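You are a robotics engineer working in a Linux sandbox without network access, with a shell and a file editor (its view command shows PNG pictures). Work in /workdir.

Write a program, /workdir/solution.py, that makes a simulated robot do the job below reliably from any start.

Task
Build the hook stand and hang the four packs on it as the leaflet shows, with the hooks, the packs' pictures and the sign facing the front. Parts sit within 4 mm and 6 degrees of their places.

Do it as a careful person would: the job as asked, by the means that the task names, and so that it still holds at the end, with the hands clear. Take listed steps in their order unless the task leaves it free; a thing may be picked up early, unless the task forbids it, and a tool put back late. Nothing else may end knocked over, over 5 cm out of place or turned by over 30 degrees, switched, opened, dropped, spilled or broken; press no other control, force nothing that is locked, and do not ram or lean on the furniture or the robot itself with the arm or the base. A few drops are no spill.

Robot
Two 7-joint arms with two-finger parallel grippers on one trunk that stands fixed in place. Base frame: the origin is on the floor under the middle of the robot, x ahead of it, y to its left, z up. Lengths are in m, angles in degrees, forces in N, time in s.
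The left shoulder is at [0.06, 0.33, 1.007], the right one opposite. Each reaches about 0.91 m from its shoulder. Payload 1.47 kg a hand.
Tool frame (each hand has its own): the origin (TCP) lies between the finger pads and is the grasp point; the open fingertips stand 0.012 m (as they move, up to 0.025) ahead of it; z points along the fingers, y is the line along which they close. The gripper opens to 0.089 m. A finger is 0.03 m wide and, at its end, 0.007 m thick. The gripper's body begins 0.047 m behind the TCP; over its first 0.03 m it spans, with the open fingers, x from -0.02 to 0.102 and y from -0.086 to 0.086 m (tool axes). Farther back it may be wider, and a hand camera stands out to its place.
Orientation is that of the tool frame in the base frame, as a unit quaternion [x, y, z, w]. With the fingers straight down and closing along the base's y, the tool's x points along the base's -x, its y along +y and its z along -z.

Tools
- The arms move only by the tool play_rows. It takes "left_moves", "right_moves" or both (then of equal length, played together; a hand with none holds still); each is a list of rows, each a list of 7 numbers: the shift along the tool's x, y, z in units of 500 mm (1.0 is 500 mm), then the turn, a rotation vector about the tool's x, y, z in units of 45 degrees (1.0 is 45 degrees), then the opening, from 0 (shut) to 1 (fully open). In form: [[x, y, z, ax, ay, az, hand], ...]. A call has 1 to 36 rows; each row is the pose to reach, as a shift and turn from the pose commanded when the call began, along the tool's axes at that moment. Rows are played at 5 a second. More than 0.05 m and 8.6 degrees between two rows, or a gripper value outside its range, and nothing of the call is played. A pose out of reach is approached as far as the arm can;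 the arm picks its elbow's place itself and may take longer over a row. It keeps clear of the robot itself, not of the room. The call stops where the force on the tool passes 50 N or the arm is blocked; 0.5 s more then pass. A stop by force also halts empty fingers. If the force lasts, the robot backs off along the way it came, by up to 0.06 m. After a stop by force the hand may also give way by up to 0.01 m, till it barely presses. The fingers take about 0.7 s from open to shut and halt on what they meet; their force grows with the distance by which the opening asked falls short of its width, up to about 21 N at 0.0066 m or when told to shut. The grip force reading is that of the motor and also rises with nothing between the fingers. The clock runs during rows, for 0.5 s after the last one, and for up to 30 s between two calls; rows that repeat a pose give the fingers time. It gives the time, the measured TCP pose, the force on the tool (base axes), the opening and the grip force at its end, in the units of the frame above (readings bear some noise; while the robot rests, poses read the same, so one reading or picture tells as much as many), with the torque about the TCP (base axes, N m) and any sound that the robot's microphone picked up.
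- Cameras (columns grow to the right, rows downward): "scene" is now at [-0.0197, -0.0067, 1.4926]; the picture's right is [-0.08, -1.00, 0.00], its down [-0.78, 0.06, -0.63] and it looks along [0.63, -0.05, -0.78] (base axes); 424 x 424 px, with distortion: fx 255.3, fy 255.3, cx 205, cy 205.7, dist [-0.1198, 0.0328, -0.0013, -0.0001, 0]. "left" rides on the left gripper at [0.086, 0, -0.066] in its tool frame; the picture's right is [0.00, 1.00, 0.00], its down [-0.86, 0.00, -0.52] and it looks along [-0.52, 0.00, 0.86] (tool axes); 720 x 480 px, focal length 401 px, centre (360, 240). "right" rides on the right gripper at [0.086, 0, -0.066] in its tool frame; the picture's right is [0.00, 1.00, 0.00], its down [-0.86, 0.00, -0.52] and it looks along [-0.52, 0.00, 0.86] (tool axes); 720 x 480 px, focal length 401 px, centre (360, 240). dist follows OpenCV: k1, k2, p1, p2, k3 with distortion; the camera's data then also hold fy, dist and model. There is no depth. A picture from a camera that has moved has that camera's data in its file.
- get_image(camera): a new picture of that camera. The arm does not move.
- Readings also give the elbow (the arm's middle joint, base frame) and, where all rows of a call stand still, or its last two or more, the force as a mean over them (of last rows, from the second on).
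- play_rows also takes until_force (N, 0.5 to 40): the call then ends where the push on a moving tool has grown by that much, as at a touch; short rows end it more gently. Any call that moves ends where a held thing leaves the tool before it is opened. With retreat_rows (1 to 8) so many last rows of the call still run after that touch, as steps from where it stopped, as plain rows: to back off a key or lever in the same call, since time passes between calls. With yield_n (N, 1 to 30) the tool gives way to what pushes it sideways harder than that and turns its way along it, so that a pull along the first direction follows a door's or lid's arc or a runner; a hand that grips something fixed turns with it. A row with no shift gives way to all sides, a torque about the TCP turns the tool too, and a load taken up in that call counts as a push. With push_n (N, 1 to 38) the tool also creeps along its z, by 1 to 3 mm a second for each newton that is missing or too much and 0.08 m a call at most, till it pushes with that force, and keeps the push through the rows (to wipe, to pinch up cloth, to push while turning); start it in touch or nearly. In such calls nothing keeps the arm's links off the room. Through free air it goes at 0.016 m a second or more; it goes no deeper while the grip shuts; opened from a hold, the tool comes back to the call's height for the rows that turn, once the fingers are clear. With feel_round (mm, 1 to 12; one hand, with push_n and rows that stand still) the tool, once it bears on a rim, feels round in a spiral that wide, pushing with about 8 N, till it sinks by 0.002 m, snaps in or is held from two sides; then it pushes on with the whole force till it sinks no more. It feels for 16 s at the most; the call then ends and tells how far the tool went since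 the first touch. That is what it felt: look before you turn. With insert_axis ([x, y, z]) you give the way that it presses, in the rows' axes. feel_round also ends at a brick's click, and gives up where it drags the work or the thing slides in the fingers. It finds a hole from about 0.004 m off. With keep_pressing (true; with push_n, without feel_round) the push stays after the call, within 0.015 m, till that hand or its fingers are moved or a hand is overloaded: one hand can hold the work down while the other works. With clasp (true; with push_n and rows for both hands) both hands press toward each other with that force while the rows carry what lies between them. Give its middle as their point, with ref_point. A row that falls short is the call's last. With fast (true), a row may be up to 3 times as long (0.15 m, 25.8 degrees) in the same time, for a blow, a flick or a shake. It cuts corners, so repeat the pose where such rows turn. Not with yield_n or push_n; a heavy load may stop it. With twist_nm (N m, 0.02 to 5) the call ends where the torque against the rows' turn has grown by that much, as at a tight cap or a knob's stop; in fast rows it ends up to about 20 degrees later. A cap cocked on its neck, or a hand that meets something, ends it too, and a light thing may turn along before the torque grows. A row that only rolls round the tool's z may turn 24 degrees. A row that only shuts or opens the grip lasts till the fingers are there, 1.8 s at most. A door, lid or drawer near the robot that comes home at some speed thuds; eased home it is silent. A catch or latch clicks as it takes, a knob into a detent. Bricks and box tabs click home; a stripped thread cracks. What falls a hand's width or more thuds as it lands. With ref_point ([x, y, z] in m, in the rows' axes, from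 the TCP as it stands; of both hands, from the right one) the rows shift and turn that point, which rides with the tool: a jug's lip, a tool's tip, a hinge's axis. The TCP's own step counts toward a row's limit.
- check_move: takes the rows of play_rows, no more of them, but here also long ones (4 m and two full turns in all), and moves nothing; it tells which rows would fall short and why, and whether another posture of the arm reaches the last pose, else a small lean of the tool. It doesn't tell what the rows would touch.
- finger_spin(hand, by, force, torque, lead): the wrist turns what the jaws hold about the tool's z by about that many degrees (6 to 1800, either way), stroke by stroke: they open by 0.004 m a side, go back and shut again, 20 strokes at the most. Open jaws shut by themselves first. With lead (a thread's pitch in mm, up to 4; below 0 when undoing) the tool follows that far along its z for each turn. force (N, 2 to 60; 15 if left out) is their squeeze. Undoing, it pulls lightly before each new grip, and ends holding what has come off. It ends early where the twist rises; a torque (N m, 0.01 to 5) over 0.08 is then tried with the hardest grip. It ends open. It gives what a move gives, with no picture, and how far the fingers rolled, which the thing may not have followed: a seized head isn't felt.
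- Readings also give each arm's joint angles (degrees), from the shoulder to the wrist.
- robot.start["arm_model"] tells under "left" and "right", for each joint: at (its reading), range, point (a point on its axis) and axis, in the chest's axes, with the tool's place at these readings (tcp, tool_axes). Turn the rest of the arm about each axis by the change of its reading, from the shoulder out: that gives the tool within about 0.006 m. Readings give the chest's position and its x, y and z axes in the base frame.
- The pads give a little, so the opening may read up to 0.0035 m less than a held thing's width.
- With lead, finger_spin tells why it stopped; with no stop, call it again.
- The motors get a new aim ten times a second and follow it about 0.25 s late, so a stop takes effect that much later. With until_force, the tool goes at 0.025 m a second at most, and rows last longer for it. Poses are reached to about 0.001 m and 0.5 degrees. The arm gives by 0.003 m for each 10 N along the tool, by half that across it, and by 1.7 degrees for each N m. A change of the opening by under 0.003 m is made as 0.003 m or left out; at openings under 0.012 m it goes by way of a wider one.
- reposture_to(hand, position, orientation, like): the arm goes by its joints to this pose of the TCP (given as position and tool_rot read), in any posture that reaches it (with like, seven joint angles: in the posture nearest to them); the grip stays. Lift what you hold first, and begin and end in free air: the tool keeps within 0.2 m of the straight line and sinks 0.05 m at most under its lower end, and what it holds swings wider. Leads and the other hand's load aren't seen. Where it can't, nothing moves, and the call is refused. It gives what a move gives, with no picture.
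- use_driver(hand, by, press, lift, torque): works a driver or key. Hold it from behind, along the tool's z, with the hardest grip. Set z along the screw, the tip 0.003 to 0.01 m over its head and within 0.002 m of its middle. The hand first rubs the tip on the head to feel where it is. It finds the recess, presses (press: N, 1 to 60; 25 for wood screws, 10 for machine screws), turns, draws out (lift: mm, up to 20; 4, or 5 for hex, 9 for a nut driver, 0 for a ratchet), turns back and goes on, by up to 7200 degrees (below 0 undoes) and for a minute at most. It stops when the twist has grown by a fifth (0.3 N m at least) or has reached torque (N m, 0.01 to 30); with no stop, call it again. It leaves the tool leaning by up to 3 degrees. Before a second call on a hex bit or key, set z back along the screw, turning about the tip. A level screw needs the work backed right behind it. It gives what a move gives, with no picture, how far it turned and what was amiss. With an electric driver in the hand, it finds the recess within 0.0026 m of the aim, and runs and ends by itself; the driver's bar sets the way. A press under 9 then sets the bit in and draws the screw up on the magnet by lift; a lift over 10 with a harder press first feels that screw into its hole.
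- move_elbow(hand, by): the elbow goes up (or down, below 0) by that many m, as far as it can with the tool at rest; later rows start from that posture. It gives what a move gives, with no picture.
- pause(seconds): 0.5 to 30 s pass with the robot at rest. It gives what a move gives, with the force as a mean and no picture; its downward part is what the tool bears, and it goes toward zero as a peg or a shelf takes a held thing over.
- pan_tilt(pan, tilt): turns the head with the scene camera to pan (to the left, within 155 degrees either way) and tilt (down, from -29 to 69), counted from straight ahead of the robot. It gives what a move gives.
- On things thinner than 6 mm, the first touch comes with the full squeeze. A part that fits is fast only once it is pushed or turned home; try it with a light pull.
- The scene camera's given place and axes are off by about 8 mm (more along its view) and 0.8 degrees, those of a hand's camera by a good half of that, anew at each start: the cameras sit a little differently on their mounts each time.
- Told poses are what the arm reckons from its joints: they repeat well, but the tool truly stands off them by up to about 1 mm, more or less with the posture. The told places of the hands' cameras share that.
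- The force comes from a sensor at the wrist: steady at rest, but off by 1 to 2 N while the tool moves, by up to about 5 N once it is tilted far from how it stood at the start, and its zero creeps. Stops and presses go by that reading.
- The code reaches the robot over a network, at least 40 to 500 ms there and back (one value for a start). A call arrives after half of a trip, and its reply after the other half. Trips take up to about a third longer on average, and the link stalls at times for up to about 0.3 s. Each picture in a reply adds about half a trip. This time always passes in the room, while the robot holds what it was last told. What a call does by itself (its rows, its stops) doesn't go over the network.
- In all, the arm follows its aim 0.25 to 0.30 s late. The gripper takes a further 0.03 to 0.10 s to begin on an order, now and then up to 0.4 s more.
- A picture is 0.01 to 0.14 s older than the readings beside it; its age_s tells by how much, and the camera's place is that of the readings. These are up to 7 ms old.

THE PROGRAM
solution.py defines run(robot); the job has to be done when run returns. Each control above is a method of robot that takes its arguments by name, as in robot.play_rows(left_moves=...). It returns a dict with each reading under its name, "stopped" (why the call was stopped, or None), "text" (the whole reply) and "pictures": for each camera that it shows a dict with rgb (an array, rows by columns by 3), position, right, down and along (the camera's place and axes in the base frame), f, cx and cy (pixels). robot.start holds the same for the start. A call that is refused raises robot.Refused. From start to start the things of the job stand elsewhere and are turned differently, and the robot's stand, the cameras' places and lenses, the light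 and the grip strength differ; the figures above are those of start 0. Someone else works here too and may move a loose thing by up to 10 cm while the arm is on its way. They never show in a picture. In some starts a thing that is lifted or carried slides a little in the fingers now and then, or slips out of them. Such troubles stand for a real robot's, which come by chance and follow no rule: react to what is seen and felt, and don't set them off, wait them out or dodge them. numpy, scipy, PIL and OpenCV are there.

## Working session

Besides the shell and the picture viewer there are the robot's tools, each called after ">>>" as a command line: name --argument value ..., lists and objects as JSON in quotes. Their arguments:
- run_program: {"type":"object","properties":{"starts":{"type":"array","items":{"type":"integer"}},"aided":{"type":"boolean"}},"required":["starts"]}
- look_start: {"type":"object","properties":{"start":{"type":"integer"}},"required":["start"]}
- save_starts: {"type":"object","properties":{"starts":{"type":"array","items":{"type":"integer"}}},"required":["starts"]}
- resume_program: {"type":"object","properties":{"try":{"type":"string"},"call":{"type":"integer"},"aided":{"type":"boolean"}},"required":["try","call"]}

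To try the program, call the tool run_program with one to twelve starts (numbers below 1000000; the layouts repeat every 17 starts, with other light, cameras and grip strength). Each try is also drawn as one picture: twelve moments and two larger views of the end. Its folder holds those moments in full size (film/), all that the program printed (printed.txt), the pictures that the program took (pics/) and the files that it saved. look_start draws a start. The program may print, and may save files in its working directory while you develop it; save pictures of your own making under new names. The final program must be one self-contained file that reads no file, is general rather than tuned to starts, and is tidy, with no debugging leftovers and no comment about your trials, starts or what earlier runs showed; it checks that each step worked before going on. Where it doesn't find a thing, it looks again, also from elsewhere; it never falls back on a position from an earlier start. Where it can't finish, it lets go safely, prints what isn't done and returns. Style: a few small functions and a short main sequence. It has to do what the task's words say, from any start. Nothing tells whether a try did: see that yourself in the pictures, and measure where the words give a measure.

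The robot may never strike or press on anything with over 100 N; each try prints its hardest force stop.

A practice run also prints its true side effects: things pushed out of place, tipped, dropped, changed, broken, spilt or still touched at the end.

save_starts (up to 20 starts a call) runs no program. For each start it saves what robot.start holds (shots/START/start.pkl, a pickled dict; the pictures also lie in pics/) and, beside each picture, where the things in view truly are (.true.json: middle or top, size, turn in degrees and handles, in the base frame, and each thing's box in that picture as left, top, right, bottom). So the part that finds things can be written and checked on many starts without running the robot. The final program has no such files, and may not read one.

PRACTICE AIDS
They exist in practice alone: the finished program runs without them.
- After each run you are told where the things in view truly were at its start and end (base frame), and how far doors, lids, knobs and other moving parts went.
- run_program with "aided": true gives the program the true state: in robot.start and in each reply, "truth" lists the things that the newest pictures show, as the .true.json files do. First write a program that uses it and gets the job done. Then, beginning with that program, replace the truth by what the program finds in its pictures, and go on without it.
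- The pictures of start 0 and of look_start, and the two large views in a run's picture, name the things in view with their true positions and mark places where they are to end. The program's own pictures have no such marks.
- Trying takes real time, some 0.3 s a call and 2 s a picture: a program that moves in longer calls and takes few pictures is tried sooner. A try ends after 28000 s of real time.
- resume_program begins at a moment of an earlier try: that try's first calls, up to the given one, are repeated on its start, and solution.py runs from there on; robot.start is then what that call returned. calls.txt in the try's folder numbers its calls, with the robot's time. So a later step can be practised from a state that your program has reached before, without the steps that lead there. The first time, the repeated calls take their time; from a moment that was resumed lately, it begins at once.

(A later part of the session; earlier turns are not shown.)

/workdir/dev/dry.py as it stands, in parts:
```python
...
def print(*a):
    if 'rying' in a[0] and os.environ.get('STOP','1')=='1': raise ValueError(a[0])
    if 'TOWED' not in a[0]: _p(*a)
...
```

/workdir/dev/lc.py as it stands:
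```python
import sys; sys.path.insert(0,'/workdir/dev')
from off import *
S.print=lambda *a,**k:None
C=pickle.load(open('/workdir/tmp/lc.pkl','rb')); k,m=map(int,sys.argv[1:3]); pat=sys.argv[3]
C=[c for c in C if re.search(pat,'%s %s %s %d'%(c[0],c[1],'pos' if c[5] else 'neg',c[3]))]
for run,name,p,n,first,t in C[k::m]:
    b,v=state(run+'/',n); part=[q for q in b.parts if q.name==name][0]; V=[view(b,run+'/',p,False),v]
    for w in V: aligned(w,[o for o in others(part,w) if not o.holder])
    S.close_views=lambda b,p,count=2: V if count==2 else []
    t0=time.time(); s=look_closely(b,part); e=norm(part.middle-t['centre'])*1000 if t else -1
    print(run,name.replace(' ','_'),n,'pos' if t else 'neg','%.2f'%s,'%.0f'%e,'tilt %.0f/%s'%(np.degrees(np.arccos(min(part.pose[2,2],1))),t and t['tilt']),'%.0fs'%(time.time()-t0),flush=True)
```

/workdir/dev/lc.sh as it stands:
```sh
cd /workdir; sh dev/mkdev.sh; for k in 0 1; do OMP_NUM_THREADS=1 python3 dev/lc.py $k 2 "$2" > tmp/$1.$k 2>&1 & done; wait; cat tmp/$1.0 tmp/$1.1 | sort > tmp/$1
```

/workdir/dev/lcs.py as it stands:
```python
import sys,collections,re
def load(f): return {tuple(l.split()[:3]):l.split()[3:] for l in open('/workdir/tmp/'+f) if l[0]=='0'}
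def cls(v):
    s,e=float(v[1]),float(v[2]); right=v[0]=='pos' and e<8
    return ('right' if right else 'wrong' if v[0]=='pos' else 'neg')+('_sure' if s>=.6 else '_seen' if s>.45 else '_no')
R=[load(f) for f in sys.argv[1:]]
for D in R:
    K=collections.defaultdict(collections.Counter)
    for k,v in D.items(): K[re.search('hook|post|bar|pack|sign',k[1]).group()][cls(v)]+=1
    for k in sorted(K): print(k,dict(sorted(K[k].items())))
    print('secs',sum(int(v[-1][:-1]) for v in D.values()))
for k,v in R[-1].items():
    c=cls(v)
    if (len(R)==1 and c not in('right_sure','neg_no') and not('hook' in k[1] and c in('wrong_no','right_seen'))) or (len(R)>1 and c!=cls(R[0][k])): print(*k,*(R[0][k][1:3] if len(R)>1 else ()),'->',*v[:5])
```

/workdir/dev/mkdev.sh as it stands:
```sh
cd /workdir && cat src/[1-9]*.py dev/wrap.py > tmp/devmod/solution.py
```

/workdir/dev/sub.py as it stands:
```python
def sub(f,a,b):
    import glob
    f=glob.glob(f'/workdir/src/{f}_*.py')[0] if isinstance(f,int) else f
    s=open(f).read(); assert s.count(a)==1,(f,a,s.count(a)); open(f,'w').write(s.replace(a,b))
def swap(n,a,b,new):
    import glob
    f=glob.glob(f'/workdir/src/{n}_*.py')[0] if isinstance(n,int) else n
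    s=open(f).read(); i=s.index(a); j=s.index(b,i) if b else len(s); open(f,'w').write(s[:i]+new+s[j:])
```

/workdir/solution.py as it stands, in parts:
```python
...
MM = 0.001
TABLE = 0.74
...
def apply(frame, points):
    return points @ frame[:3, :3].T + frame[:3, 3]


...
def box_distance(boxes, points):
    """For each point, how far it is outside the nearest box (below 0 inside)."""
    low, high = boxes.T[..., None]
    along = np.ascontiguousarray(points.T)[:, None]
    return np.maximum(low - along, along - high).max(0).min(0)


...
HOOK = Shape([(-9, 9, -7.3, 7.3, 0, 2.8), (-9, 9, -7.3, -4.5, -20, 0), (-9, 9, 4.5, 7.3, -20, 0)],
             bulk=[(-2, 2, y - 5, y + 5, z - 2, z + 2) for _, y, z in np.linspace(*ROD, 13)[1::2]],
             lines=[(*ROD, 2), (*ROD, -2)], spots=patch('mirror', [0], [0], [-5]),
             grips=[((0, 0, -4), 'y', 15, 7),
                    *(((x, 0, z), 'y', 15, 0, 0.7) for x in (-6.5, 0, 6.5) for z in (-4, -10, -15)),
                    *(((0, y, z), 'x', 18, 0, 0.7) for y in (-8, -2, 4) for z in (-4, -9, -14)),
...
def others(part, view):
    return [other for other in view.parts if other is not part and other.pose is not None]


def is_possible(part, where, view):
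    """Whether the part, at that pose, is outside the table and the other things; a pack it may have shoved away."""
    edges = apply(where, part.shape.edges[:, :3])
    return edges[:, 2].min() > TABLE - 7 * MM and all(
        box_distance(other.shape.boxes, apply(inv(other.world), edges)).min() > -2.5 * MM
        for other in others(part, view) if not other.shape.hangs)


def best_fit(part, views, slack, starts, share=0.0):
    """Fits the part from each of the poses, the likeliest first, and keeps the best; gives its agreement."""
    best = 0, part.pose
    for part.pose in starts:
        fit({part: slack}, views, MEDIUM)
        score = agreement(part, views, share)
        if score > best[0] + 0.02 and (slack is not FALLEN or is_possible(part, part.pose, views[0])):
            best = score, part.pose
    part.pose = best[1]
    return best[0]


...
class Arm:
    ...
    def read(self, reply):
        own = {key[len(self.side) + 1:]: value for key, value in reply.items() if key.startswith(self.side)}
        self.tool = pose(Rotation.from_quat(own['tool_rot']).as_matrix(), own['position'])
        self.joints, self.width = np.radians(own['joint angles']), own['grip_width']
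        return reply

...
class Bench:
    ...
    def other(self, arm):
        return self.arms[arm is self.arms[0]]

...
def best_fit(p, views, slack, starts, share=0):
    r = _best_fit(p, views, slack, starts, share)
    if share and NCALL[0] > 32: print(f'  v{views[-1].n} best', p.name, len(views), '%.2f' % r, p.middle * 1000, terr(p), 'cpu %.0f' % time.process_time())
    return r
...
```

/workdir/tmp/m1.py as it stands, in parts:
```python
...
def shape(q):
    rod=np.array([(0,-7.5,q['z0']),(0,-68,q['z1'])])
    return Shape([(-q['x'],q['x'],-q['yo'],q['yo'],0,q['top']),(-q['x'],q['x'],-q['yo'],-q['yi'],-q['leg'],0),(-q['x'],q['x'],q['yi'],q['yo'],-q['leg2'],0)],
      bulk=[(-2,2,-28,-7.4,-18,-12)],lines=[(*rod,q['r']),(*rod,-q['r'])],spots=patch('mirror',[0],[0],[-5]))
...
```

```bash
cd /workdir && timeout 570 sh dev/lc.sh lcD '.'; python3 dev/lcs.py lcB lcD
```

```text
bar {'right_no': 1, 'right_seen': 3, 'right_sure': 18, 'wrong_no': 2}
hook {'neg_no': 38, 'neg_sure': 1, 'right_no': 1, 'right_seen': 4, 'right_sure': 67, 'wrong_no': 5, 'wrong_seen': 2}
pack {'neg_no': 6, 'neg_sure': 6, 'right_seen': 1, 'right_sure': 13, 'wrong_no': 3}
post {'neg_no': 26, 'neg_seen': 1, 'neg_sure': 1, 'right_no': 1, 'right_seen': 4, 'right_sure': 13, 'wrong_no': 7}
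sign {'neg_no': 6, 'neg_sure': 1, 'right_sure': 7}
secs 587
bar {'right_no': 1, 'right_seen': 3, 'right_sure': 19, 'wrong_no': 1}
hook {'neg_no': 37, 'neg_seen': 1, 'neg_sure': 1, 'right_seen': 4, 'right_sure': 68, 'wrong_no': 5, 'wrong_seen': 2}
pack {'neg_no': 6, 'neg_sure': 6, 'right_seen': 1, 'right_sure': 13, 'wrong_no': 3}
post {'neg_no': 26, 'neg_seen': 1, 'neg_sure': 1, 'right_no': 1, 'right_seen': 4, 'right_sure': 13, 'wrong_no': 7}
sign {'neg_no': 6, 'neg_sure': 1, 'right_sure': 7}
secs 664
031_start13 hook_2 1492 0.25 -1 -> neg 0.49 -1 tilt 112/None
034_start13 cross_bar 158 0.28 66 -> pos 0.82 1 tilt 91/90
040_start14 hook_2 330 -0.17 2 -> pos 0.61 3 tilt 87/90
```

```bash
cd /workdir && cat src/[1-9]*.py > solution.py && python3 -c "import solution" && awk 'length>120{print FILENAME": "FNR}' solution.py; python3 - <<'EOF'
import ast,re
s=open('/workdir/solution.py').read(); t=ast.parse(s)
names=set()
for n in ast.walk(t):
    if isinstance(n,(ast.FunctionDef,ast.ClassDef)): names.add(n.name)
    if isinstance(n,ast.Name) and isinstance(n.ctx,ast.Store): names.add(n.id)
    if isinstance(n,ast.alias): names.add(n.asname or n.name)
    if isinstance(n,ast.Attribute) and isinstance(n.ctx,ast.Store): names.add(n.attr)
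print([n for n in names if len(re.findall(r'\b%s\b'%n,s))<2], 'open(' in s, len(s.split('\n')))
EOF
```

```text
['run'] False 1787
```

```bash
cd /workdir && cat > tmp/e.py <<'EOF'
exec(open('dev/sub.py').read())
swap(2, 'def is_possible(', 'def best_fit(', '''def is_possible(part, where, view):
    """Whether the part, at that pose, is outside the table and all things that it would not have knocked away."""
    edges = apply(where, part.shape.edges[:, :3])
    firm = [other for other in others(part, view) if part.shape is HOOK or not other.shape.hangs]
    return edges[:, 2].min() > TABLE - 7 * MM and all(
        box_distance(other.shape.boxes, apply(inv(other.world), edges)).min() > -2.5 * MM for other in firm)


''')
EOF
cat dev/sub.py; python3 tmp/e.py; grep -A12 'def is_possible' src/2*.py; cat src/[1-9]*.py > solution.py && python3 -c "import solution" && awk 'length>120{print FILENAME": "FNR}' solution.py; cp solution.py tmp/solution_v12_final.py
```

```text
def sub(f,a,b):
    import glob
    f=glob.glob(f'/workdir/src/{f}_*.py')[0] if isinstance(f,int) else f
    s=open(f).read(); assert s.count(a)==1,(f,a,s.count(a)); open(f,'w').write(s.replace(a,b))
def swap(n,a,b,new):
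    import glob
    f=glob.glob(f'/workdir/src/{n}_*.py')[0] if isinstance(n,int) else n
    s=open(f).read(); i=s.index(a); j=s.index(b,i) if b else len(s); open(f,'w').write(s[:i]+new+s[j:])
def is_possible(part, where, view):
    """Whether the part, at that pose, is outside the table and all things that it would not have knocked away."""
    edges = apply(where, part.shape.edges[:, :3])
    firm = [other for other in others(part, view) if part.shape is HOOK or not other.shape.hangs]
    return edges[:, 2].min() > TABLE - 7 * MM and all(
        box_distance(other.shape.boxes, apply(inv(other.world), edges)).min() > -2.5 * MM for other in firm)


def best_fit(part, views, slack, starts, share=0.0):
    """Fits the part from each of the poses, the likeliest first, and keeps the best; gives its agreement."""
    best = 0, part.pose
    for part.pose in starts:
        fit({part: slack}, views, MEDIUM)
```

>>> run_program --starts '[136,137,138,139,140,141,142,143,144,145,146,147]'

```text
start 136: the program ran to its end; ended at 930 s after 536 calls; force stops 0; side effects: none; picture: runs/055_start136/film.png
truly, at the start (base frame, m): stand base middle [0.814, -0.133, 0.765], turned 122.0 degrees; stand post middle [0.625, 0.32, 0.853], turned -61.0 degrees; stand post middle [0.668, 0.241, 0.853], turned -61.0 degrees; cross bar middle [0.615, -0.059, 0.753], turned 80.0 degrees; display hook middle [0.519, 0.294, 0.78], turned -61.0 degrees; display hook middle [0.542, 0.251, 0.78], turned -61.0 degrees; display hook middle [0.565, 0.209, 0.78], turned -61.0 degrees; display hook middle [0.588, 0.167, 0.78], turned -61.0 degrees; hair tie pack middle [0.586, -0.497, 0.788], turned -73.0 degrees; dental floss pack middle [0.639, -0.285,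 0.788], turned 177.0 degrees; plaster pack middle [0.553, -0.254, 0.788], turned -78.0 degrees; lip balm pack middle [0.663, -0.476, 0.788], turned -167.0 degrees; offer sign middle [0.503, -0.126, 0.769], turned 89.0 degrees; parts board middle [0.594, 0.252, 0.765], turned -61.0 degrees
truly, at the end (base frame, m): stand base middle [0.577, -0.096, 0.765], turned 100.0 degrees; stand post middle [0.573, -0.234, 0.849], turned -80.0 degrees; stand post middle [0.524, 0.032, 0.849], turned -80.0 degrees; cross bar middle [0.55, -0.101, 0.921], turned -80.0 degrees; display hook middle [0.562, 0.001, 0.919], turned 100.0 degrees; display hook middle [0.574, -0.063, 0.919], turned 100.0 degrees; display hook middle [0.586, -0.129, 0.919], turned 100.0 degrees; display hook middle [0.597, -0.193, 0.919], turned 100.0 degrees; hair tie pack middle [0.604, -0.192, 0.875], turned 100.0 degrees; dental floss pack middle [0.592, -0.128, 0.875], turned 100.0 degrees; plaster pack middle [0.581, -0.062, 0.875], turned 100.0 degrees; lip balm pack middle [0.568, 0.002, 0.875], turned 101.0 degrees; offer sign middle [0.55, -0.101, 0.959], turned 100.0 degrees

start 137: the program ran to its end; ended at 798 s after 445 calls; force stops 0; side effects: none; picture: runs/055_start137/film.png
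truly, at the start (base frame, m): stand base middle [0.672, 0.102, 0.765], turned -67.0 degrees; stand post middle [0.629, 0.533, 0.853], turned -68.0 degrees; stand post middle [0.663, 0.45, 0.853], turned -68.0 degrees; cross bar middle [0.516, 0.104, 0.753], turned -94.0 degrees; display hook middle [0.521, 0.519, 0.78], turned -68.0 degrees; display hook middle [0.54, 0.474, 0.78], turned -68.0 degrees; display hook middle [0.558, 0.43, 0.78], turned -68.0 degrees; display hook middle [0.576, 0.385, 0.78], turned -68.0 degrees; hair tie pack middle [0.527, -0.164, 0.788], turned -85.0 degrees; dental floss pack middle [0.744, -0.16, 0.788], turned -128.0 degrees; plaster pack middle [0.627, -0.137, 0.788], turned 34.0 degrees; lip balm pack middle [0.644, -0.291, 0.788], turned -47.0 degrees; offer sign middle [0.457, 0.033, 0.769], turned 91.0 degrees; parts board middle [0.591, 0.469, 0.765], turned -68.0 degrees
truly, at the end (base frame, m): stand base middle [0.619, 0.149, 0.765], turned -54.0 degrees; stand post middle [0.563, 0.275, 0.849], turned -54.0 degrees; stand post middle [0.723, 0.058, 0.849], turned -54.0 degrees; cross bar middle [0.642, 0.166, 0.921], turned -54.0 degrees; display hook middle [0.677, 0.068, 0.919], turned -54.0 degrees; display hook middle [0.637, 0.122, 0.919], turned -54.0 degrees; display hook middle [0.598, 0.175, 0.919], turned -54.0 degrees; display hook middle [0.559, 0.228, 0.919], turned -54.0 degrees; hair tie pack middle [0.553, 0.224, 0.875], turned -54.0 degrees; dental floss pack middle [0.594, 0.171, 0.875], turned -53.0 degrees; plaster pack middle [0.632, 0.118, 0.875], turned -53.0 degrees; lip balm pack middle [0.672, 0.064, 0.875], turned -54.0 degrees; offer sign middle [0.642, 0.166, 0.959], turned -53.0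 degrees

start 138: the program ran to its end; ended at 738 s after 468 calls; force stops 0; side effects: none; picture: runs/055_start138/film.png
truly, at the start (base frame, m): stand base middle [0.665, 0.017, 0.765], turned -106.0 degrees; stand post middle [0.748, 0.406, 0.853], turned -66.0 degrees; stand post middle [0.785, 0.324, 0.853], turned -66.0 degrees; cross bar middle [0.523, -0.024, 0.753], turned 91.0 degrees; display hook middle [0.641, 0.387, 0.78], turned -66.0 degrees; display hook middle [0.661, 0.344, 0.78], turned -66.0 degrees; display hook middle [0.68, 0.3, 0.78], turned -66.0 degrees; display hook middle [0.7, 0.256, 0.78], turned -66.0 degrees; hair tie pack middle [0.493, -0.312, 0.788], turned -42.0 degrees; dental floss pack middle [0.776, -0.227, 0.788], turned -76.0 degrees; plaster pack middle [0.543, -0.207, 0.788], turned -134.0 degrees; lip balm pack middle [0.622, -0.29, 0.788], turned -68.0 degrees; offer sign middle [0.446, 0.047, 0.769], turned 80.0 degrees
truly, at the end (base frame, m): stand base middle [0.586, 0.012, 0.765], turned -106.0 degrees; stand post middle [0.652, 0.133, 0.849], turned -106.0 degrees; stand post middle [0.577, -0.126, 0.849], turned -106.0 degrees; cross bar middle [0.614, 0.003, 0.921], turned 74.0 degrees; display hook middle [0.557, -0.082, 0.919], turned -106.0 degrees; display hook middle [0.576, -0.019, 0.919], turned -106.0 degrees; display hook middle [0.594, 0.044, 0.919], turned -106.0 degrees; display hook middle [0.612, 0.108, 0.919], turned -106.0 degrees; hair tie pack middle [0.606, 0.109, 0.875], turned -106.0 degrees; dental floss pack middle [0.588, 0.046, 0.874], turned -106.0 degrees; plaster pack middle [0.569, -0.017, 0.874], turned -106.0 degrees; lip balm pack middle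 [0.551, -0.08, 0.874], turned -106.0 degrees; offer sign middle [0.614, 0.004, 0.959], turned -106.0 degrees

start 139: the program ran to its end; ended at 1142 s after 651 calls; force stops 0; side effects: none; picture: runs/055_start139/film.png
truly, at the start (base frame, m): stand base middle [0.671, -0.057, 0.765], turned 94.0 degrees; stand post middle [0.832, 0.27, 0.853], turned -111.0 degrees; stand post middle [0.8, 0.186, 0.853], turned -111.0 degrees; cross bar middle [0.565, 0.0, 0.753], turned -90.0 degrees; display hook middle [0.744, 0.333, 0.78], turned -111.0 degrees; display hook middle [0.727, 0.288, 0.78], turned -111.0 degrees; display hook middle [0.71, 0.243, 0.78], turned -111.0 degrees; display hook middle [0.693, 0.199, 0.78], turned -111.0 degrees; hair tie pack middle [0.491, -0.237, 0.788], turned 62.0 degrees; dental floss pack middle [0.759, -0.309, 0.788], turned -100.0 degrees; plaster pack middle [0.558, -0.195, 0.788], turned -110.0 degrees; lip balm pack middle [0.762, -0.399, 0.788], turned -113.0 degrees; offer sign middle [0.484, -0.023, 0.769], turned 81.0 degrees
truly, at the end (base frame, m): stand base middle [0.526, -0.029, 0.765], turned 88.0 degrees; stand post middle [0.492, -0.162, 0.849], turned -92.0 degrees; stand post middle [0.503, 0.108, 0.849], turned -92.0 degrees; cross bar middle [0.498, -0.028, 0.921], turned -92.0 degrees; display hook middle [0.533, 0.069, 0.919], turned 88.0 degrees; display hook middle [0.53, 0.005, 0.919], turned 88.0 degrees; display hook middle [0.527, -0.062, 0.919], turned 88.0 degrees; display hook middle [0.524, -0.128, 0.919], turned 88.0 degrees; hair tie pack middle [0.531, -0.127, 0.874], turned 87.0 degrees; dental floss pack middle [0.534, -0.061, 0.874], turned -92.0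 degrees; plaster pack middle [0.536, 0.005, 0.874], turned 88.0 degrees; lip balm pack middle [0.536, 0.069, 0.874], turned 88.0 degrees; offer sign middle [0.499, -0.027, 0.959], turned 88.0 degrees
Trying again: the red pack has slipped out of the fingers.
Trying again: the right arm was stopped (right hand): the held thing left the tool; the commanded pose is now the measured one.

start 140: the program ran to its end; ended at 745 s after 474 calls; force stops 0; side effects: none; picture: runs/055_start140/film.png
truly, at the start (base frame, m): stand base middle [0.754, -0.1, 0.765], turned 105.0 degrees; stand post middle [0.572, 0.316, 0.853], turned -90.0 degrees; stand post middle [0.573, 0.226, 0.853], turned -90.0 degrees; cross bar middle [0.544, -0.12, 0.753], turned -78.0 degrees; display hook middle [0.467, 0.342, 0.78], turned -90.0 degrees; display hook middle [0.467, 0.294, 0.78], turned -90.0 degrees; display hook middle [0.467, 0.246, 0.78], turned -90.0 degrees; display hook middle [0.468, 0.198, 0.78], turned -90.0 degrees; hair tie pack middle [0.594, -0.38, 0.788], turned 106.0 degrees; dental floss pack middle [0.613, -0.27, 0.788], turned -97.0 degrees; plaster pack middle [0.543, -0.332, 0.788], turned -69.0 degrees; lip balm pack middle [0.736, -0.363, 0.788], turned -69.0 degrees; offer sign middle [0.379, -0.015, 0.769], turned -94.0 degrees; parts board middle [0.513, 0.27, 0.765], turned -90.0 degrees
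truly, at the end (base frame, m): stand base middle [0.512, -0.05, 0.765], turned 81.0 degrees; stand post middle [0.461, -0.178, 0.849], turned -99.0 degrees; stand post middle [0.505, 0.088, 0.849], turned -99.0 degrees; cross bar middle [0.484, -0.045, 0.921], turned -99.0 degrees; display hook middle [0.53, 0.048, 0.919], turned 81.0 degrees; display hook middle [0.519, -0.017, 0.919], turned 81.0 degrees; display hook middle [0.509, -0.082, 0.919], turned 81.0 degrees; display hook middle [0.498, -0.148, 0.919], turned 81.0 degrees; hair tie pack middle [0.505, -0.15, 0.874], turned 80.0 degrees; dental floss pack middle [0.516, -0.084, 0.874], turned 81.0 degrees; plaster pack middle [0.525, -0.018, 0.874], turned 81.0 degrees; lip balm pack middle [0.536, 0.048, 0.874], turned 81.0 degrees; offer sign middle [0.485, -0.045, 0.959], turned 81.0 degrees

start 141: the program ran to its end; ended at 882 s after 539 calls; force stops 0; side effects: none; picture: runs/055_start141/film.png
truly, at the start (base frame, m): stand base middle [0.744, -0.132, 0.765], turned 99.0 degrees; stand post middle [0.754, 0.279, 0.853], turned -66.0 degrees; stand post middle [0.791, 0.197, 0.853], turned -66.0 degrees; cross bar middle [0.575, -0.186, 0.753], turned -84.0 degrees; display hook middle [0.646, 0.26, 0.78], turned -66.0 degrees; display hook middle [0.666, 0.216, 0.78], turned -66.0 degrees; display hook middle [0.686, 0.172, 0.78], turned -66.0 degrees; display hook middle [0.706, 0.129, 0.78], turned -66.0 degrees; hair tie pack middle [0.733, -0.49, 0.788], turned -50.0 degrees; dental floss pack middle [0.681, -0.363, 0.788], turned -106.0 degrees; plaster pack middle [0.562, -0.383, 0.788], turned -87.0 degrees; lip balm pack middle [0.791, -0.385, 0.788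], turned -105.0 degrees; offer sign middle [0.487, -0.107, 0.769], turned 80.0 degrees
truly, at the end (base frame, m): stand base middle [0.56, -0.102, 0.765], turned 97.0 degrees; stand post middle [0.548, -0.239, 0.849], turned -173.0 degrees; stand post middle [0.515, 0.029, 0.849], turned -83.0 degrees; cross bar middle [0.532, -0.105, 0.921], turned -83.0 degrees; display hook middle [0.55, -0.003, 0.919], turned 97.0 degrees; display hook middle [0.558, -0.069, 0.919], turned 97.0 degrees; display hook middle [0.566, -0.134, 0.919], turned 97.0 degrees; display hook middle [0.574, -0.201, 0.919], turned 97.0 degrees; hair tie pack middle [0.581, -0.199, 0.874], turned 97.0 degrees; dental floss pack middle [0.573, -0.133, 0.874], turned 97.0 degrees; plaster pack middle [0.564, -0.068, 0.874], turned 97.0 degrees; lip balm pack middle [0.555, -0.003, 0.874], turned 97.0 degrees; offer sign middle [0.533, -0.105, 0.959], turned 97.0 degrees
Trying again: the stand is not where it was.

start 142: the program ran to its end; ended at 819 s after 495 calls; force stops 0; side effects: none; picture: runs/055_start142/film.png
truly, at the start (base frame, m): stand base middle [0.645, -0.096, 0.765], turned 80.0 degrees; stand post middle [0.526, 0.31, 0.853], turned -64.0 degrees; stand post middle [0.565, 0.229, 0.853], turned -64.0 degrees; cross bar middle [0.511, -0.202, 0.753], turned -87.0 degrees; display hook middle [0.42, 0.289, 0.78], turned -64.0 degrees; display hook middle [0.44, 0.246, 0.78], turned -64.0 degrees; display hook middle [0.461, 0.203, 0.78], turned -64.0 degrees; display hook middle [0.482, 0.159, 0.78], turned -64.0 degrees; hair tie pack middle [0.447, -0.411, 0.788], turned -77.0 degrees; dental floss pack middle [0.589, -0.305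, 0.788], turned -130.0 degrees; plaster pack middle [0.537, -0.392, 0.788], turned 158.0 degrees; lip balm pack middle [0.678, -0.365, 0.788], turned -68.0 degrees; offer sign middle [0.394, -0.144, 0.769], turned -101.0 degrees; parts board middle [0.492, 0.244, 0.765], turned -64.0 degrees
truly, at the end (base frame, m): stand base middle [0.525, -0.088, 0.765], turned 40.0 degrees; stand post middle [0.403, -0.153, 0.849], turned -50.0 degrees; stand post middle [0.609, 0.022, 0.849], turned -50.0 degrees; cross bar middle [0.506, -0.066, 0.921], turned -140.0 degrees; display hook middle [0.601, -0.026, 0.919], turned 40.0 degrees; display hook middle [0.551, -0.068, 0.919], turned 40.0 degrees; display hook middle [0.501, -0.111, 0.919], turned 40.0 degrees; display hook middle [0.45, -0.154, 0.919], turned 40.0 degrees; hair tie pack middle [0.454, -0.158, 0.875], turned 40.0 degrees; dental floss pack middle [0.505, -0.116, 0.875], turned 40.0 degrees; plaster pack middle [0.555, -0.074, 0.875], turned 41.0 degrees; lip balm pack middle [0.603, -0.029, 0.875], turned 40.0 degrees; offer sign middle [0.506, -0.066, 0.959], turned 40.0 degrees
Trying again: the sign has slipped out of the fingers.
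Trying again: the red pack has slipped out of the fingers.

start 143: the program ran to its end; ended at 1322 s after 581 calls; force stops 0; side effects: none; picture: runs/055_start143/film.png
truly, at the start (base frame, m): stand base middle [0.673, -0.027, 0.765], turned -145.0 degrees; stand post middle [0.649, 0.325, 0.853], turned -117.0 degrees; stand post middle [0.607, 0.245, 0.853], turned -117.0 degrees; cross bar middle [0.46, -0.124, 0.753], turned -96.0 degrees; display hook middle [0.568, 0.398, 0.78], turned -117.0 degrees; display hook middle [0.546, 0.355, 0.78], turned -117.0 degrees; display hook middle [0.524, 0.313, 0.78], turned -117.0 degrees; display hook middle [0.502, 0.27, 0.78], turned -117.0 degrees; hair tie pack middle [0.531, -0.414, 0.788], turned -143.0 degrees; dental floss pack middle [0.626, -0.219, 0.788], turned -63.0 degrees; plaster pack middle [0.449, -0.35, 0.788], turned -136.0 degrees; lip balm pack middle [0.716, -0.31, 0.788], turned -93.0 degrees; offer sign middle [0.387, -0.09, 0.769], turned -82.0 degrees; parts board middle [0.575, 0.313, 0.765], turned -117.0 degrees
truly, at the end (base frame, m): stand base middle [0.493, -0.023, 0.765], turned -105.0 degrees; stand post middle [0.557, 0.099, 0.849], turned -105.0 degrees; stand post middle [0.487, -0.162, 0.849], turned -105.0 degrees; cross bar middle [0.522, -0.031, 0.921], turned -105.0 degrees; display hook middle [0.568, 0.398, 0.78], turned -118.0 degrees; display hook middle [0.546, 0.356, 0.78], turned -118.0 degrees; display hook middle [0.519, 0.311, 0.778], turned -116.0 degrees; display hook middle [0.518, 0.072, 0.921], turned -105.0 degrees; hair tie pack middle [0.531, -0.414, 0.788], turned -143.0 degrees; dental floss pack middle [0.626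, -0.219, 0.788], turned -63.0 degrees; plaster pack middle [0.449, -0.35, 0.788], turned -136.0 degrees; lip balm pack middle [0.716, -0.31, 0.788], turned -93.0 degrees; offer sign middle [0.501, -0.53, 0.769], turned -30.0 degrees
Trying again: the left arm was stopped (left hand): the held thing left the tool; the commanded pose is now the measured one.
Trying again: no grasp takes the post 1 toward its place.
Trying again: the hook 2 is not where it was.
Stopped: the hook 2 is not to be seen. Not done: hook 2, hook 3, hook 4, red pack, yellow pack, green pack, purple pack, sign.

start 144: the program ran to its end; ended at 847 s after 533 calls; force stops 0; side effects: none; picture: runs/055_start144/film.png
truly, at the start (base frame, m): stand base middle [0.741, 0.127, 0.765], turned 77.0 degrees; stand post middle [0.693, 0.453, 0.853], turned -124.0 degrees; stand post middle [0.643, 0.379, 0.853], turned -124.0 degrees; cross bar middle [0.587, 0.093, 0.753], turned 101.0 degrees; display hook middle [0.622, 0.535, 0.78], turned -124.0 degrees; display hook middle [0.595, 0.496, 0.78], turned -124.0 degrees; display hook middle [0.568, 0.456, 0.78], turned -124.0 degrees; display hook middle [0.541, 0.416, 0.78], turned -124.0 degrees; hair tie pack middle [0.53, -0.18, 0.788], turned -53.0 degrees; dental floss pack middle [0.661, -0.097, 0.788], turned -97.0 degrees; plaster pack middle [0.59, -0.09, 0.788], turned -109.0 degrees; lip balm pack middle [0.703, -0.298, 0.788], turned 72.0 degrees; offer sign middle [0.505, 0.102, 0.769], turned -91.0 degrees
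truly, at the end (base frame, m): stand base middle [0.565, 0.122, 0.765], turned 75.0 degrees; stand post middle [0.502, -0.001, 0.849], turned -105.0 degrees; stand post middle [0.57, 0.26, 0.849], turned -105.0 degrees; cross bar middle [0.537, 0.129, 0.921], turned -105.0 degrees; display hook middle [0.591, 0.216, 0.919], turned 75.0 degrees; display hook middle [0.575, 0.153, 0.919], turned 75.0 degrees; display hook middle [0.558, 0.088, 0.919], turned 75.0 degrees; display hook middle [0.542, 0.025, 0.919], turned 75.0 degrees; hair tie pack middle [0.547, 0.023, 0.874], turned 75.0 degrees; dental floss pack middle [0.563, 0.087, 0.874], turned 75.0 degrees; plaster pack middle [0.581, 0.151, 0.874], turned 76.0 degrees; lip balm pack middle [0.596, 0.215, 0.874], turned 75.0 degrees; offer sign middle [0.538, 0.129, 0.959], turned 75.0 degrees

start 145: the program ran to its end; ended at 1246 s after 492 calls; force stops 0; side effects: none; picture: runs/055_start145/film.png
truly, at the start (base frame, m): stand base middle [0.533, -0.011, 0.765], turned 89.0 degrees; stand post middle [0.562, 0.37, 0.853], turned -109.0 degrees; stand post middle [0.533, 0.284, 0.853], turned -109.0 degrees; cross bar middle [0.774, 0.11, 0.753], turned -66.0 degrees; display hook middle [0.47, 0.429, 0.78], turned -109.0 degrees; display hook middle [0.455, 0.384, 0.78], turned -109.0 degrees; display hook middle [0.44, 0.338, 0.78], turned -109.0 degrees; display hook middle [0.424, 0.293, 0.78], turned -109.0 degrees; hair tie pack middle [0.589, -0.242, 0.788], turned 57.0 degrees; dental floss pack middle [0.674, -0.252, 0.788], turned -48.0 degrees; plaster pack middle [0.42, -0.134, 0.788], turned -21.0 degrees; lip balm pack middle [0.684, -0.191, 0.788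], turned -99.0 degrees; offer sign middle [0.366, 0.058, 0.769], turned -88.0 degrees; parts board middle [0.49, 0.346, 0.765], turned -109.0 degrees
truly, at the end (base frame, m): stand base middle [0.533, -0.011, 0.765], turned 89.0 degrees; stand post middle [0.5, -0.146, 0.849], turned -91.0 degrees; stand post middle [0.506, 0.124, 0.849], turned -91.0 degrees; cross bar middle [0.792, 0.175, 0.753], turned -65.0 degrees; display hook middle [0.47, 0.429, 0.78], turned -109.0 degrees; display hook middle [0.455, 0.384, 0.78], turned -109.0 degrees; display hook middle [0.44, 0.338, 0.78], turned -109.0 degrees; display hook middle [0.424, 0.293, 0.78], turned -109.0 degrees; hair tie pack middle [0.589, -0.242, 0.788], turned 57.0 degrees; dental floss pack middle [0.674, -0.252, 0.788], turned -48.0 degrees; plaster pack middle [0.42, -0.134, 0.788], turned -21.0 degrees; lip balm pack middle [0.684, -0.191, 0.788], turned -99.0 degrees; offer sign middle [0.366, 0.058, 0.769], turned -88.0 degrees; parts board middle [0.49, 0.346, 0.765], turned -109.0 degrees
Trying again: the cross bar is not where it was.
Trying again: no grasp takes the cross bar toward its place.
Trying again: no grasp takes the cross bar toward its place.
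Trying again: no grasp takes the cross bar toward its place.
Trying again: no grasp takes the cross bar toward its place.
Trying again: no grasp takes the cross bar toward its place.
Trying again: no grasp takes the cross bar toward its place.
Trying again: no grasp takes the cross bar toward its place.
Trying again: no grasp takes the cross bar toward its place.
Trying again: no grasp takes the cross bar toward its place.
Trying again: no grasp takes the cross bar toward its place.
Trying again: no grasp takes the cross bar toward its place.
Trying again: no grasp takes the cross bar toward its place.
Trying again: no grasp takes the cross bar toward its place.
Stopped: the cross bar could not be put in its place. Not done: cross bar, hook 1, hook 2, hook 3, hook 4, red pack, yellow pack, green pack, purple pack, sign.

start 146: the program ran to its end; ended at 957 s after 482 calls; force stops 0; side effects: none; picture: runs/055_start146/film.png
truly, at the start (base frame, m): stand base middle [0.684, -0.01, 0.765], turned 126.0 degrees; stand post middle [0.672, 0.454, 0.853], turned -61.0 degrees; cross bar middle [0.475, 0.053, 0.753], turned -93.0 degrees; display hook middle [0.567, 0.427, 0.78], turned -61.0 degrees; display hook middle [0.591, 0.385, 0.78], turned -61.0 degrees; display hook middle [0.614, 0.343, 0.78], turned -61.0 degrees; display hook middle [0.638, 0.301, 0.78], turned -61.0 degrees; hair tie pack middle [0.399, -0.205, 0.788], turned -49.0 degrees; dental floss pack middle [0.708, -0.246, 0.788], turned -95.0 degrees; plaster pack middle [0.514, -0.214, 0.788], turned -86.0 degrees; lip balm pack middle [0.672, -0.313, 0.788], turned -94.0 degrees; offer sign middle [0.421, 0.078, 0.769], turned -93.0 degrees; parts board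 middle [0.642, 0.386, 0.765], turned -61.0 degrees
truly, at the end (base frame, m): stand base middle [0.578, 0.041, 0.765], turned 86.0 degrees; stand post middle [0.54, -0.092, 0.849], turned -94.0 degrees; stand post middle [0.557, 0.178, 0.849], turned -94.0 degrees; cross bar middle [0.55, 0.043, 0.921], turned -94.0 degrees; display hook middle [0.586, 0.139, 0.919], turned 86.0 degrees; display hook middle [0.582, 0.073, 0.919], turned 86.0 degrees; display hook middle [0.578, 0.007, 0.919], turned 86.0 degrees; display hook middle [0.574, -0.058, 0.919], turned 86.0 degrees; hair tie pack middle [0.581, -0.059, 0.875], turned 86.0 degrees; dental floss pack middle [0.585, 0.006, 0.874], turned 86.0 degrees; plaster pack middle [0.587, 0.073, 0.874], turned 86.0 degrees; lip balm pack middle [0.593, 0.138, 0.874], turned 86.0 degrees; offer sign middle [0.55, 0.043, 0.959], turned 87.0 degrees
Trying again: the right arm was stopped (right hand): the held thing left the tool; the commanded pose is now the measured one.

start 147: the program ran to its end; ended at 589 s after 411 calls; force stops 0; side effects: none; picture: runs/055_start147/film.png
truly, at the start (base frame, m): stand base middle [0.575, -0.044, 0.765], turned -98.0 degrees; stand post middle [0.673, 0.314, 0.853], turned -90.0 degrees; stand post middle [0.674, 0.224, 0.853], turned -90.0 degrees; cross bar middle [0.444, 0.025, 0.753], turned -91.0 degrees; display hook middle [0.568, 0.341, 0.78], turned -90.0 degrees; display hook middle [0.568, 0.293, 0.78], turned -90.0 degrees; display hook middle [0.569, 0.245, 0.78], turned -90.0 degrees; display hook middle [0.569, 0.197, 0.78], turned -90.0 degrees; hair tie pack middle [0.457, -0.39, 0.788], turned -101.0 degrees; dental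 floss pack middle [0.572, -0.29, 0.788], turned 130.0 degrees; plaster pack middle [0.407, -0.261, 0.788], turned -135.0 degrees; lip balm pack middle [0.635, -0.297, 0.788], turned -83.0 degrees; offer sign middle [0.374, 0.022, 0.769], turned -85.0 degrees; parts board middle [0.614, 0.269, 0.765], turned -90.0 degrees
truly, at the end (base frame, m): stand base middle [0.575, -0.044, 0.765], turned -98.0 degrees; stand post middle [0.622, 0.086, 0.849], turned -98.0 degrees; stand post middle [0.586, -0.182, 0.849], turned -98.0 degrees; cross bar middle [0.603, -0.048, 0.921], turned -98.0 degrees; display hook middle [0.56, -0.141, 0.919], turned -98.0 degrees; display hook middle [0.569, -0.076, 0.919], turned -98.0 degrees; display hook middle [0.577, -0.012, 0.919], turned -98.0 degrees; display hook middle [0.586, 0.054, 0.919], turned -98.0 degrees; hair tie pack middle [0.58, 0.055, 0.874], turned -98.0 degrees; dental floss pack middle [0.57, -0.011, 0.874], turned -97.0 degrees; plaster pack middle [0.563, -0.075, 0.874], turned -97.0 degrees; lip balm pack middle [0.554, -0.14, 0.874], turned -97.0 degrees; offer sign middle [0.602, -0.049, 0.959], turned -98.0 degrees
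```

```bash
cd /workdir; cat dev/pm.py; for s in 139 143 145; do ls runs/055_start$s/pics/*.png | wc -l; done; ls runs/055_start139/pics | tail -5; grep -c . runs/055_start139/calls.txt; tail -5 runs/055_start139/calls.txt; ls runs/055_start139
```

```text
import cv2,glob,sys,numpy as np
d=sys.argv[1]; ims=[]
for n in sys.argv[2:]:
    f=glob.glob(f'/workdir/runs/{d}/pics/{int(n):03d}_*.png')[0]; im=cv2.imread(f)[::-1,::-1].copy()
    if len(sys.argv)>6: im=cv2.resize(im,(480,320),interpolation=cv2.INTER_AREA)
    cv2.putText(im,f.split('/')[-1],(5,20),0,.6,(0,0,255),2); ims.append(im)
w=1 if len(ims)==1 else 2 if len(ims)<5 else 3
while len(ims)%w: ims.append(ims[0]*0)
cv2.imwrite('/workdir/tmp/a.png',np.vstack([np.hstack(ims[i:i+w]) for i in range(0,len(ims),w)]))
141
139
122
695_right.png
700_right.json
700_right.png
703_right.json
703_right.png
651
647 1130.6 s get_image
648 1137.3 s reposture_to
649 1138.5 s pause
650 1138.6 s get_image
651 1141.6 s reposture_to
calls.txt
film
film.png
pics
printed.txt
solution.py
```

View /workdir/runs/055_start139/film.png

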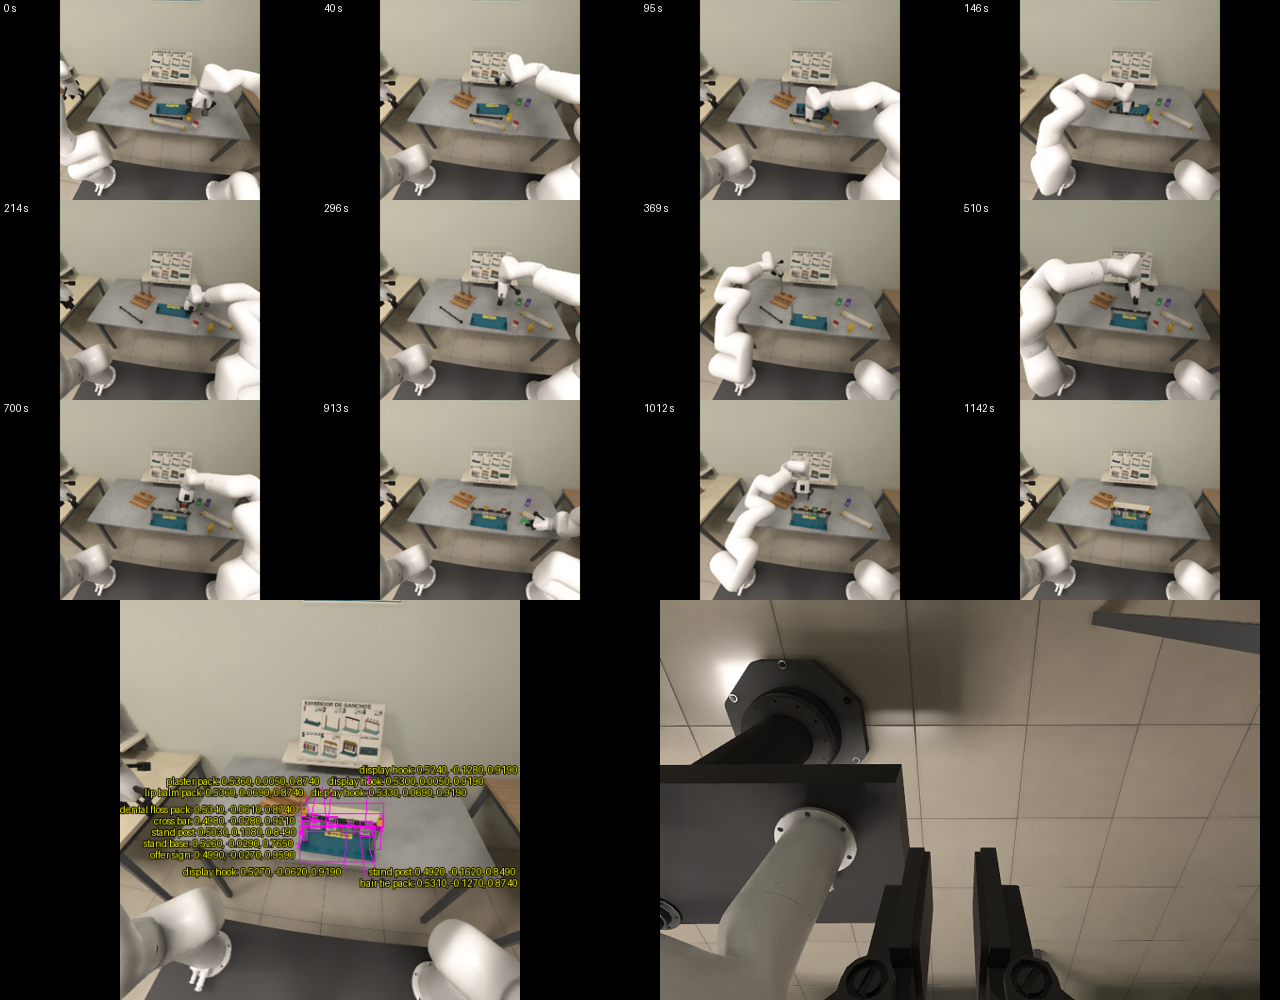

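```bash
cd /workdir && cat > dev/pt.py <<'EOF'
import sys,glob
d='/workdir/runs/'+sys.argv[1]; P=sorted(glob.glob(d+'/pics/*.png'),key=lambda f:int(f.split('/')[-1].split('_')[0])); P=[p.split('/')[-1][:-4] for p in P if '/000_' not in p]
C=[l.split() for l in open(d+'/calls.txt') if 'get_image' in l]
print(' '.join(f'{p[:p.index("_")+2]}@{c[0]}/{float(c[1]):.0f}' for p,c in zip(P,C) if float(sys.argv[2])<=float(c[1])<=float(sys.argv[3])))
EOF
python3 dev/pt.py 055_start139 780 1142
```

```text
505_r@459/786 508_r@462/794 511_r@465/800 514_r@468/810 517_r@471/814 519_r@473/819 523_r@476/823 526_r@479/831 531_r@484/837 537_r@490/856 547_r@499/870 552_r@504/878 558_r@510/905 567_r@518/919 572_r@523/927 578_r@529/935 586_r@537/950 589_r@540/953 593_r@544/958 598_r@548/964 603_r@553/969 606_r@556/973 609_r@559/978 612_r@562/982 615_r@565/990 620_l@570/1004 627_l@576/1014 633_r@582/1027 640_r@589/1040 643_r@592/1043 647_r@596/1049 651_r@600/1053 655_r@604/1058 658_r@607/1065 662_r@610/1068 665_r@613/1076 669_r@617/1085 677_r@625/1098 680_l@628/1106 683_r@631/1109 685_l@633/1110 689_r@637/1116 691_l@639/1117 695_r@643/1122 700_r@647/1131 703_r@650/1139
```

```bash
cd /workdir && python3 dev/pm.py 055_start139 499 505 508 511 514 517 519 523 526 531 537 547 2>&1 || python3 dev/pt.py 055_start139 700 790
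```

```text
Traceback (most recent call last):
  File "/workdir/dev/pm.py", line 4, in <module>
    f=glob.glob(f'/workdir/runs/{d}/pics/{int(n):03d}_*.png')[0]; im=cv2.imread(f)[::-1,::-1].copy()
      ~~~~~~~~~~~~~~~~~~~~~~~~~~~~~~~~~~~~~~~~~~~~~~~~~~~~~~~^^^
IndexError: list index out of range
446_r@402/701 450_r@406/707 454_r@410/712 459_r@415/722 469_r@424/739 472_r@427/742 476_r@431/748 480_r@435/752 485_r@440/759 496_r@451/776 500_r@454/779 505_r@459/786
```

View /workdir/tmp/a.png

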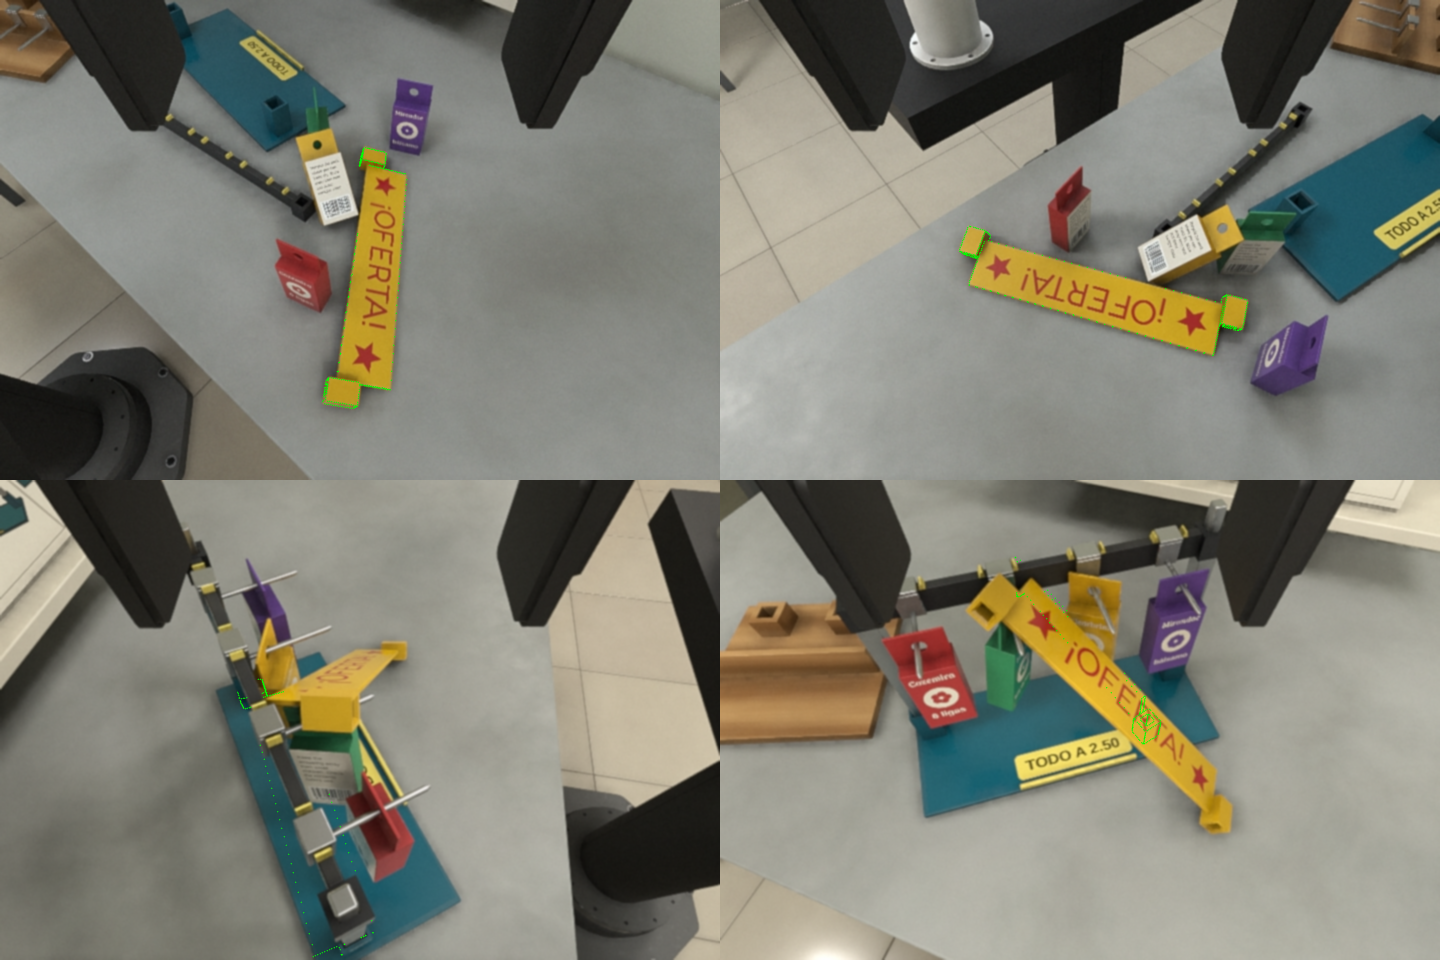

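```bash
cd /workdir && python3 dev/pm.py 055_start139 485 505 508 511 514 517 519 523 526 531 537 547
```

```text
(no output)
```

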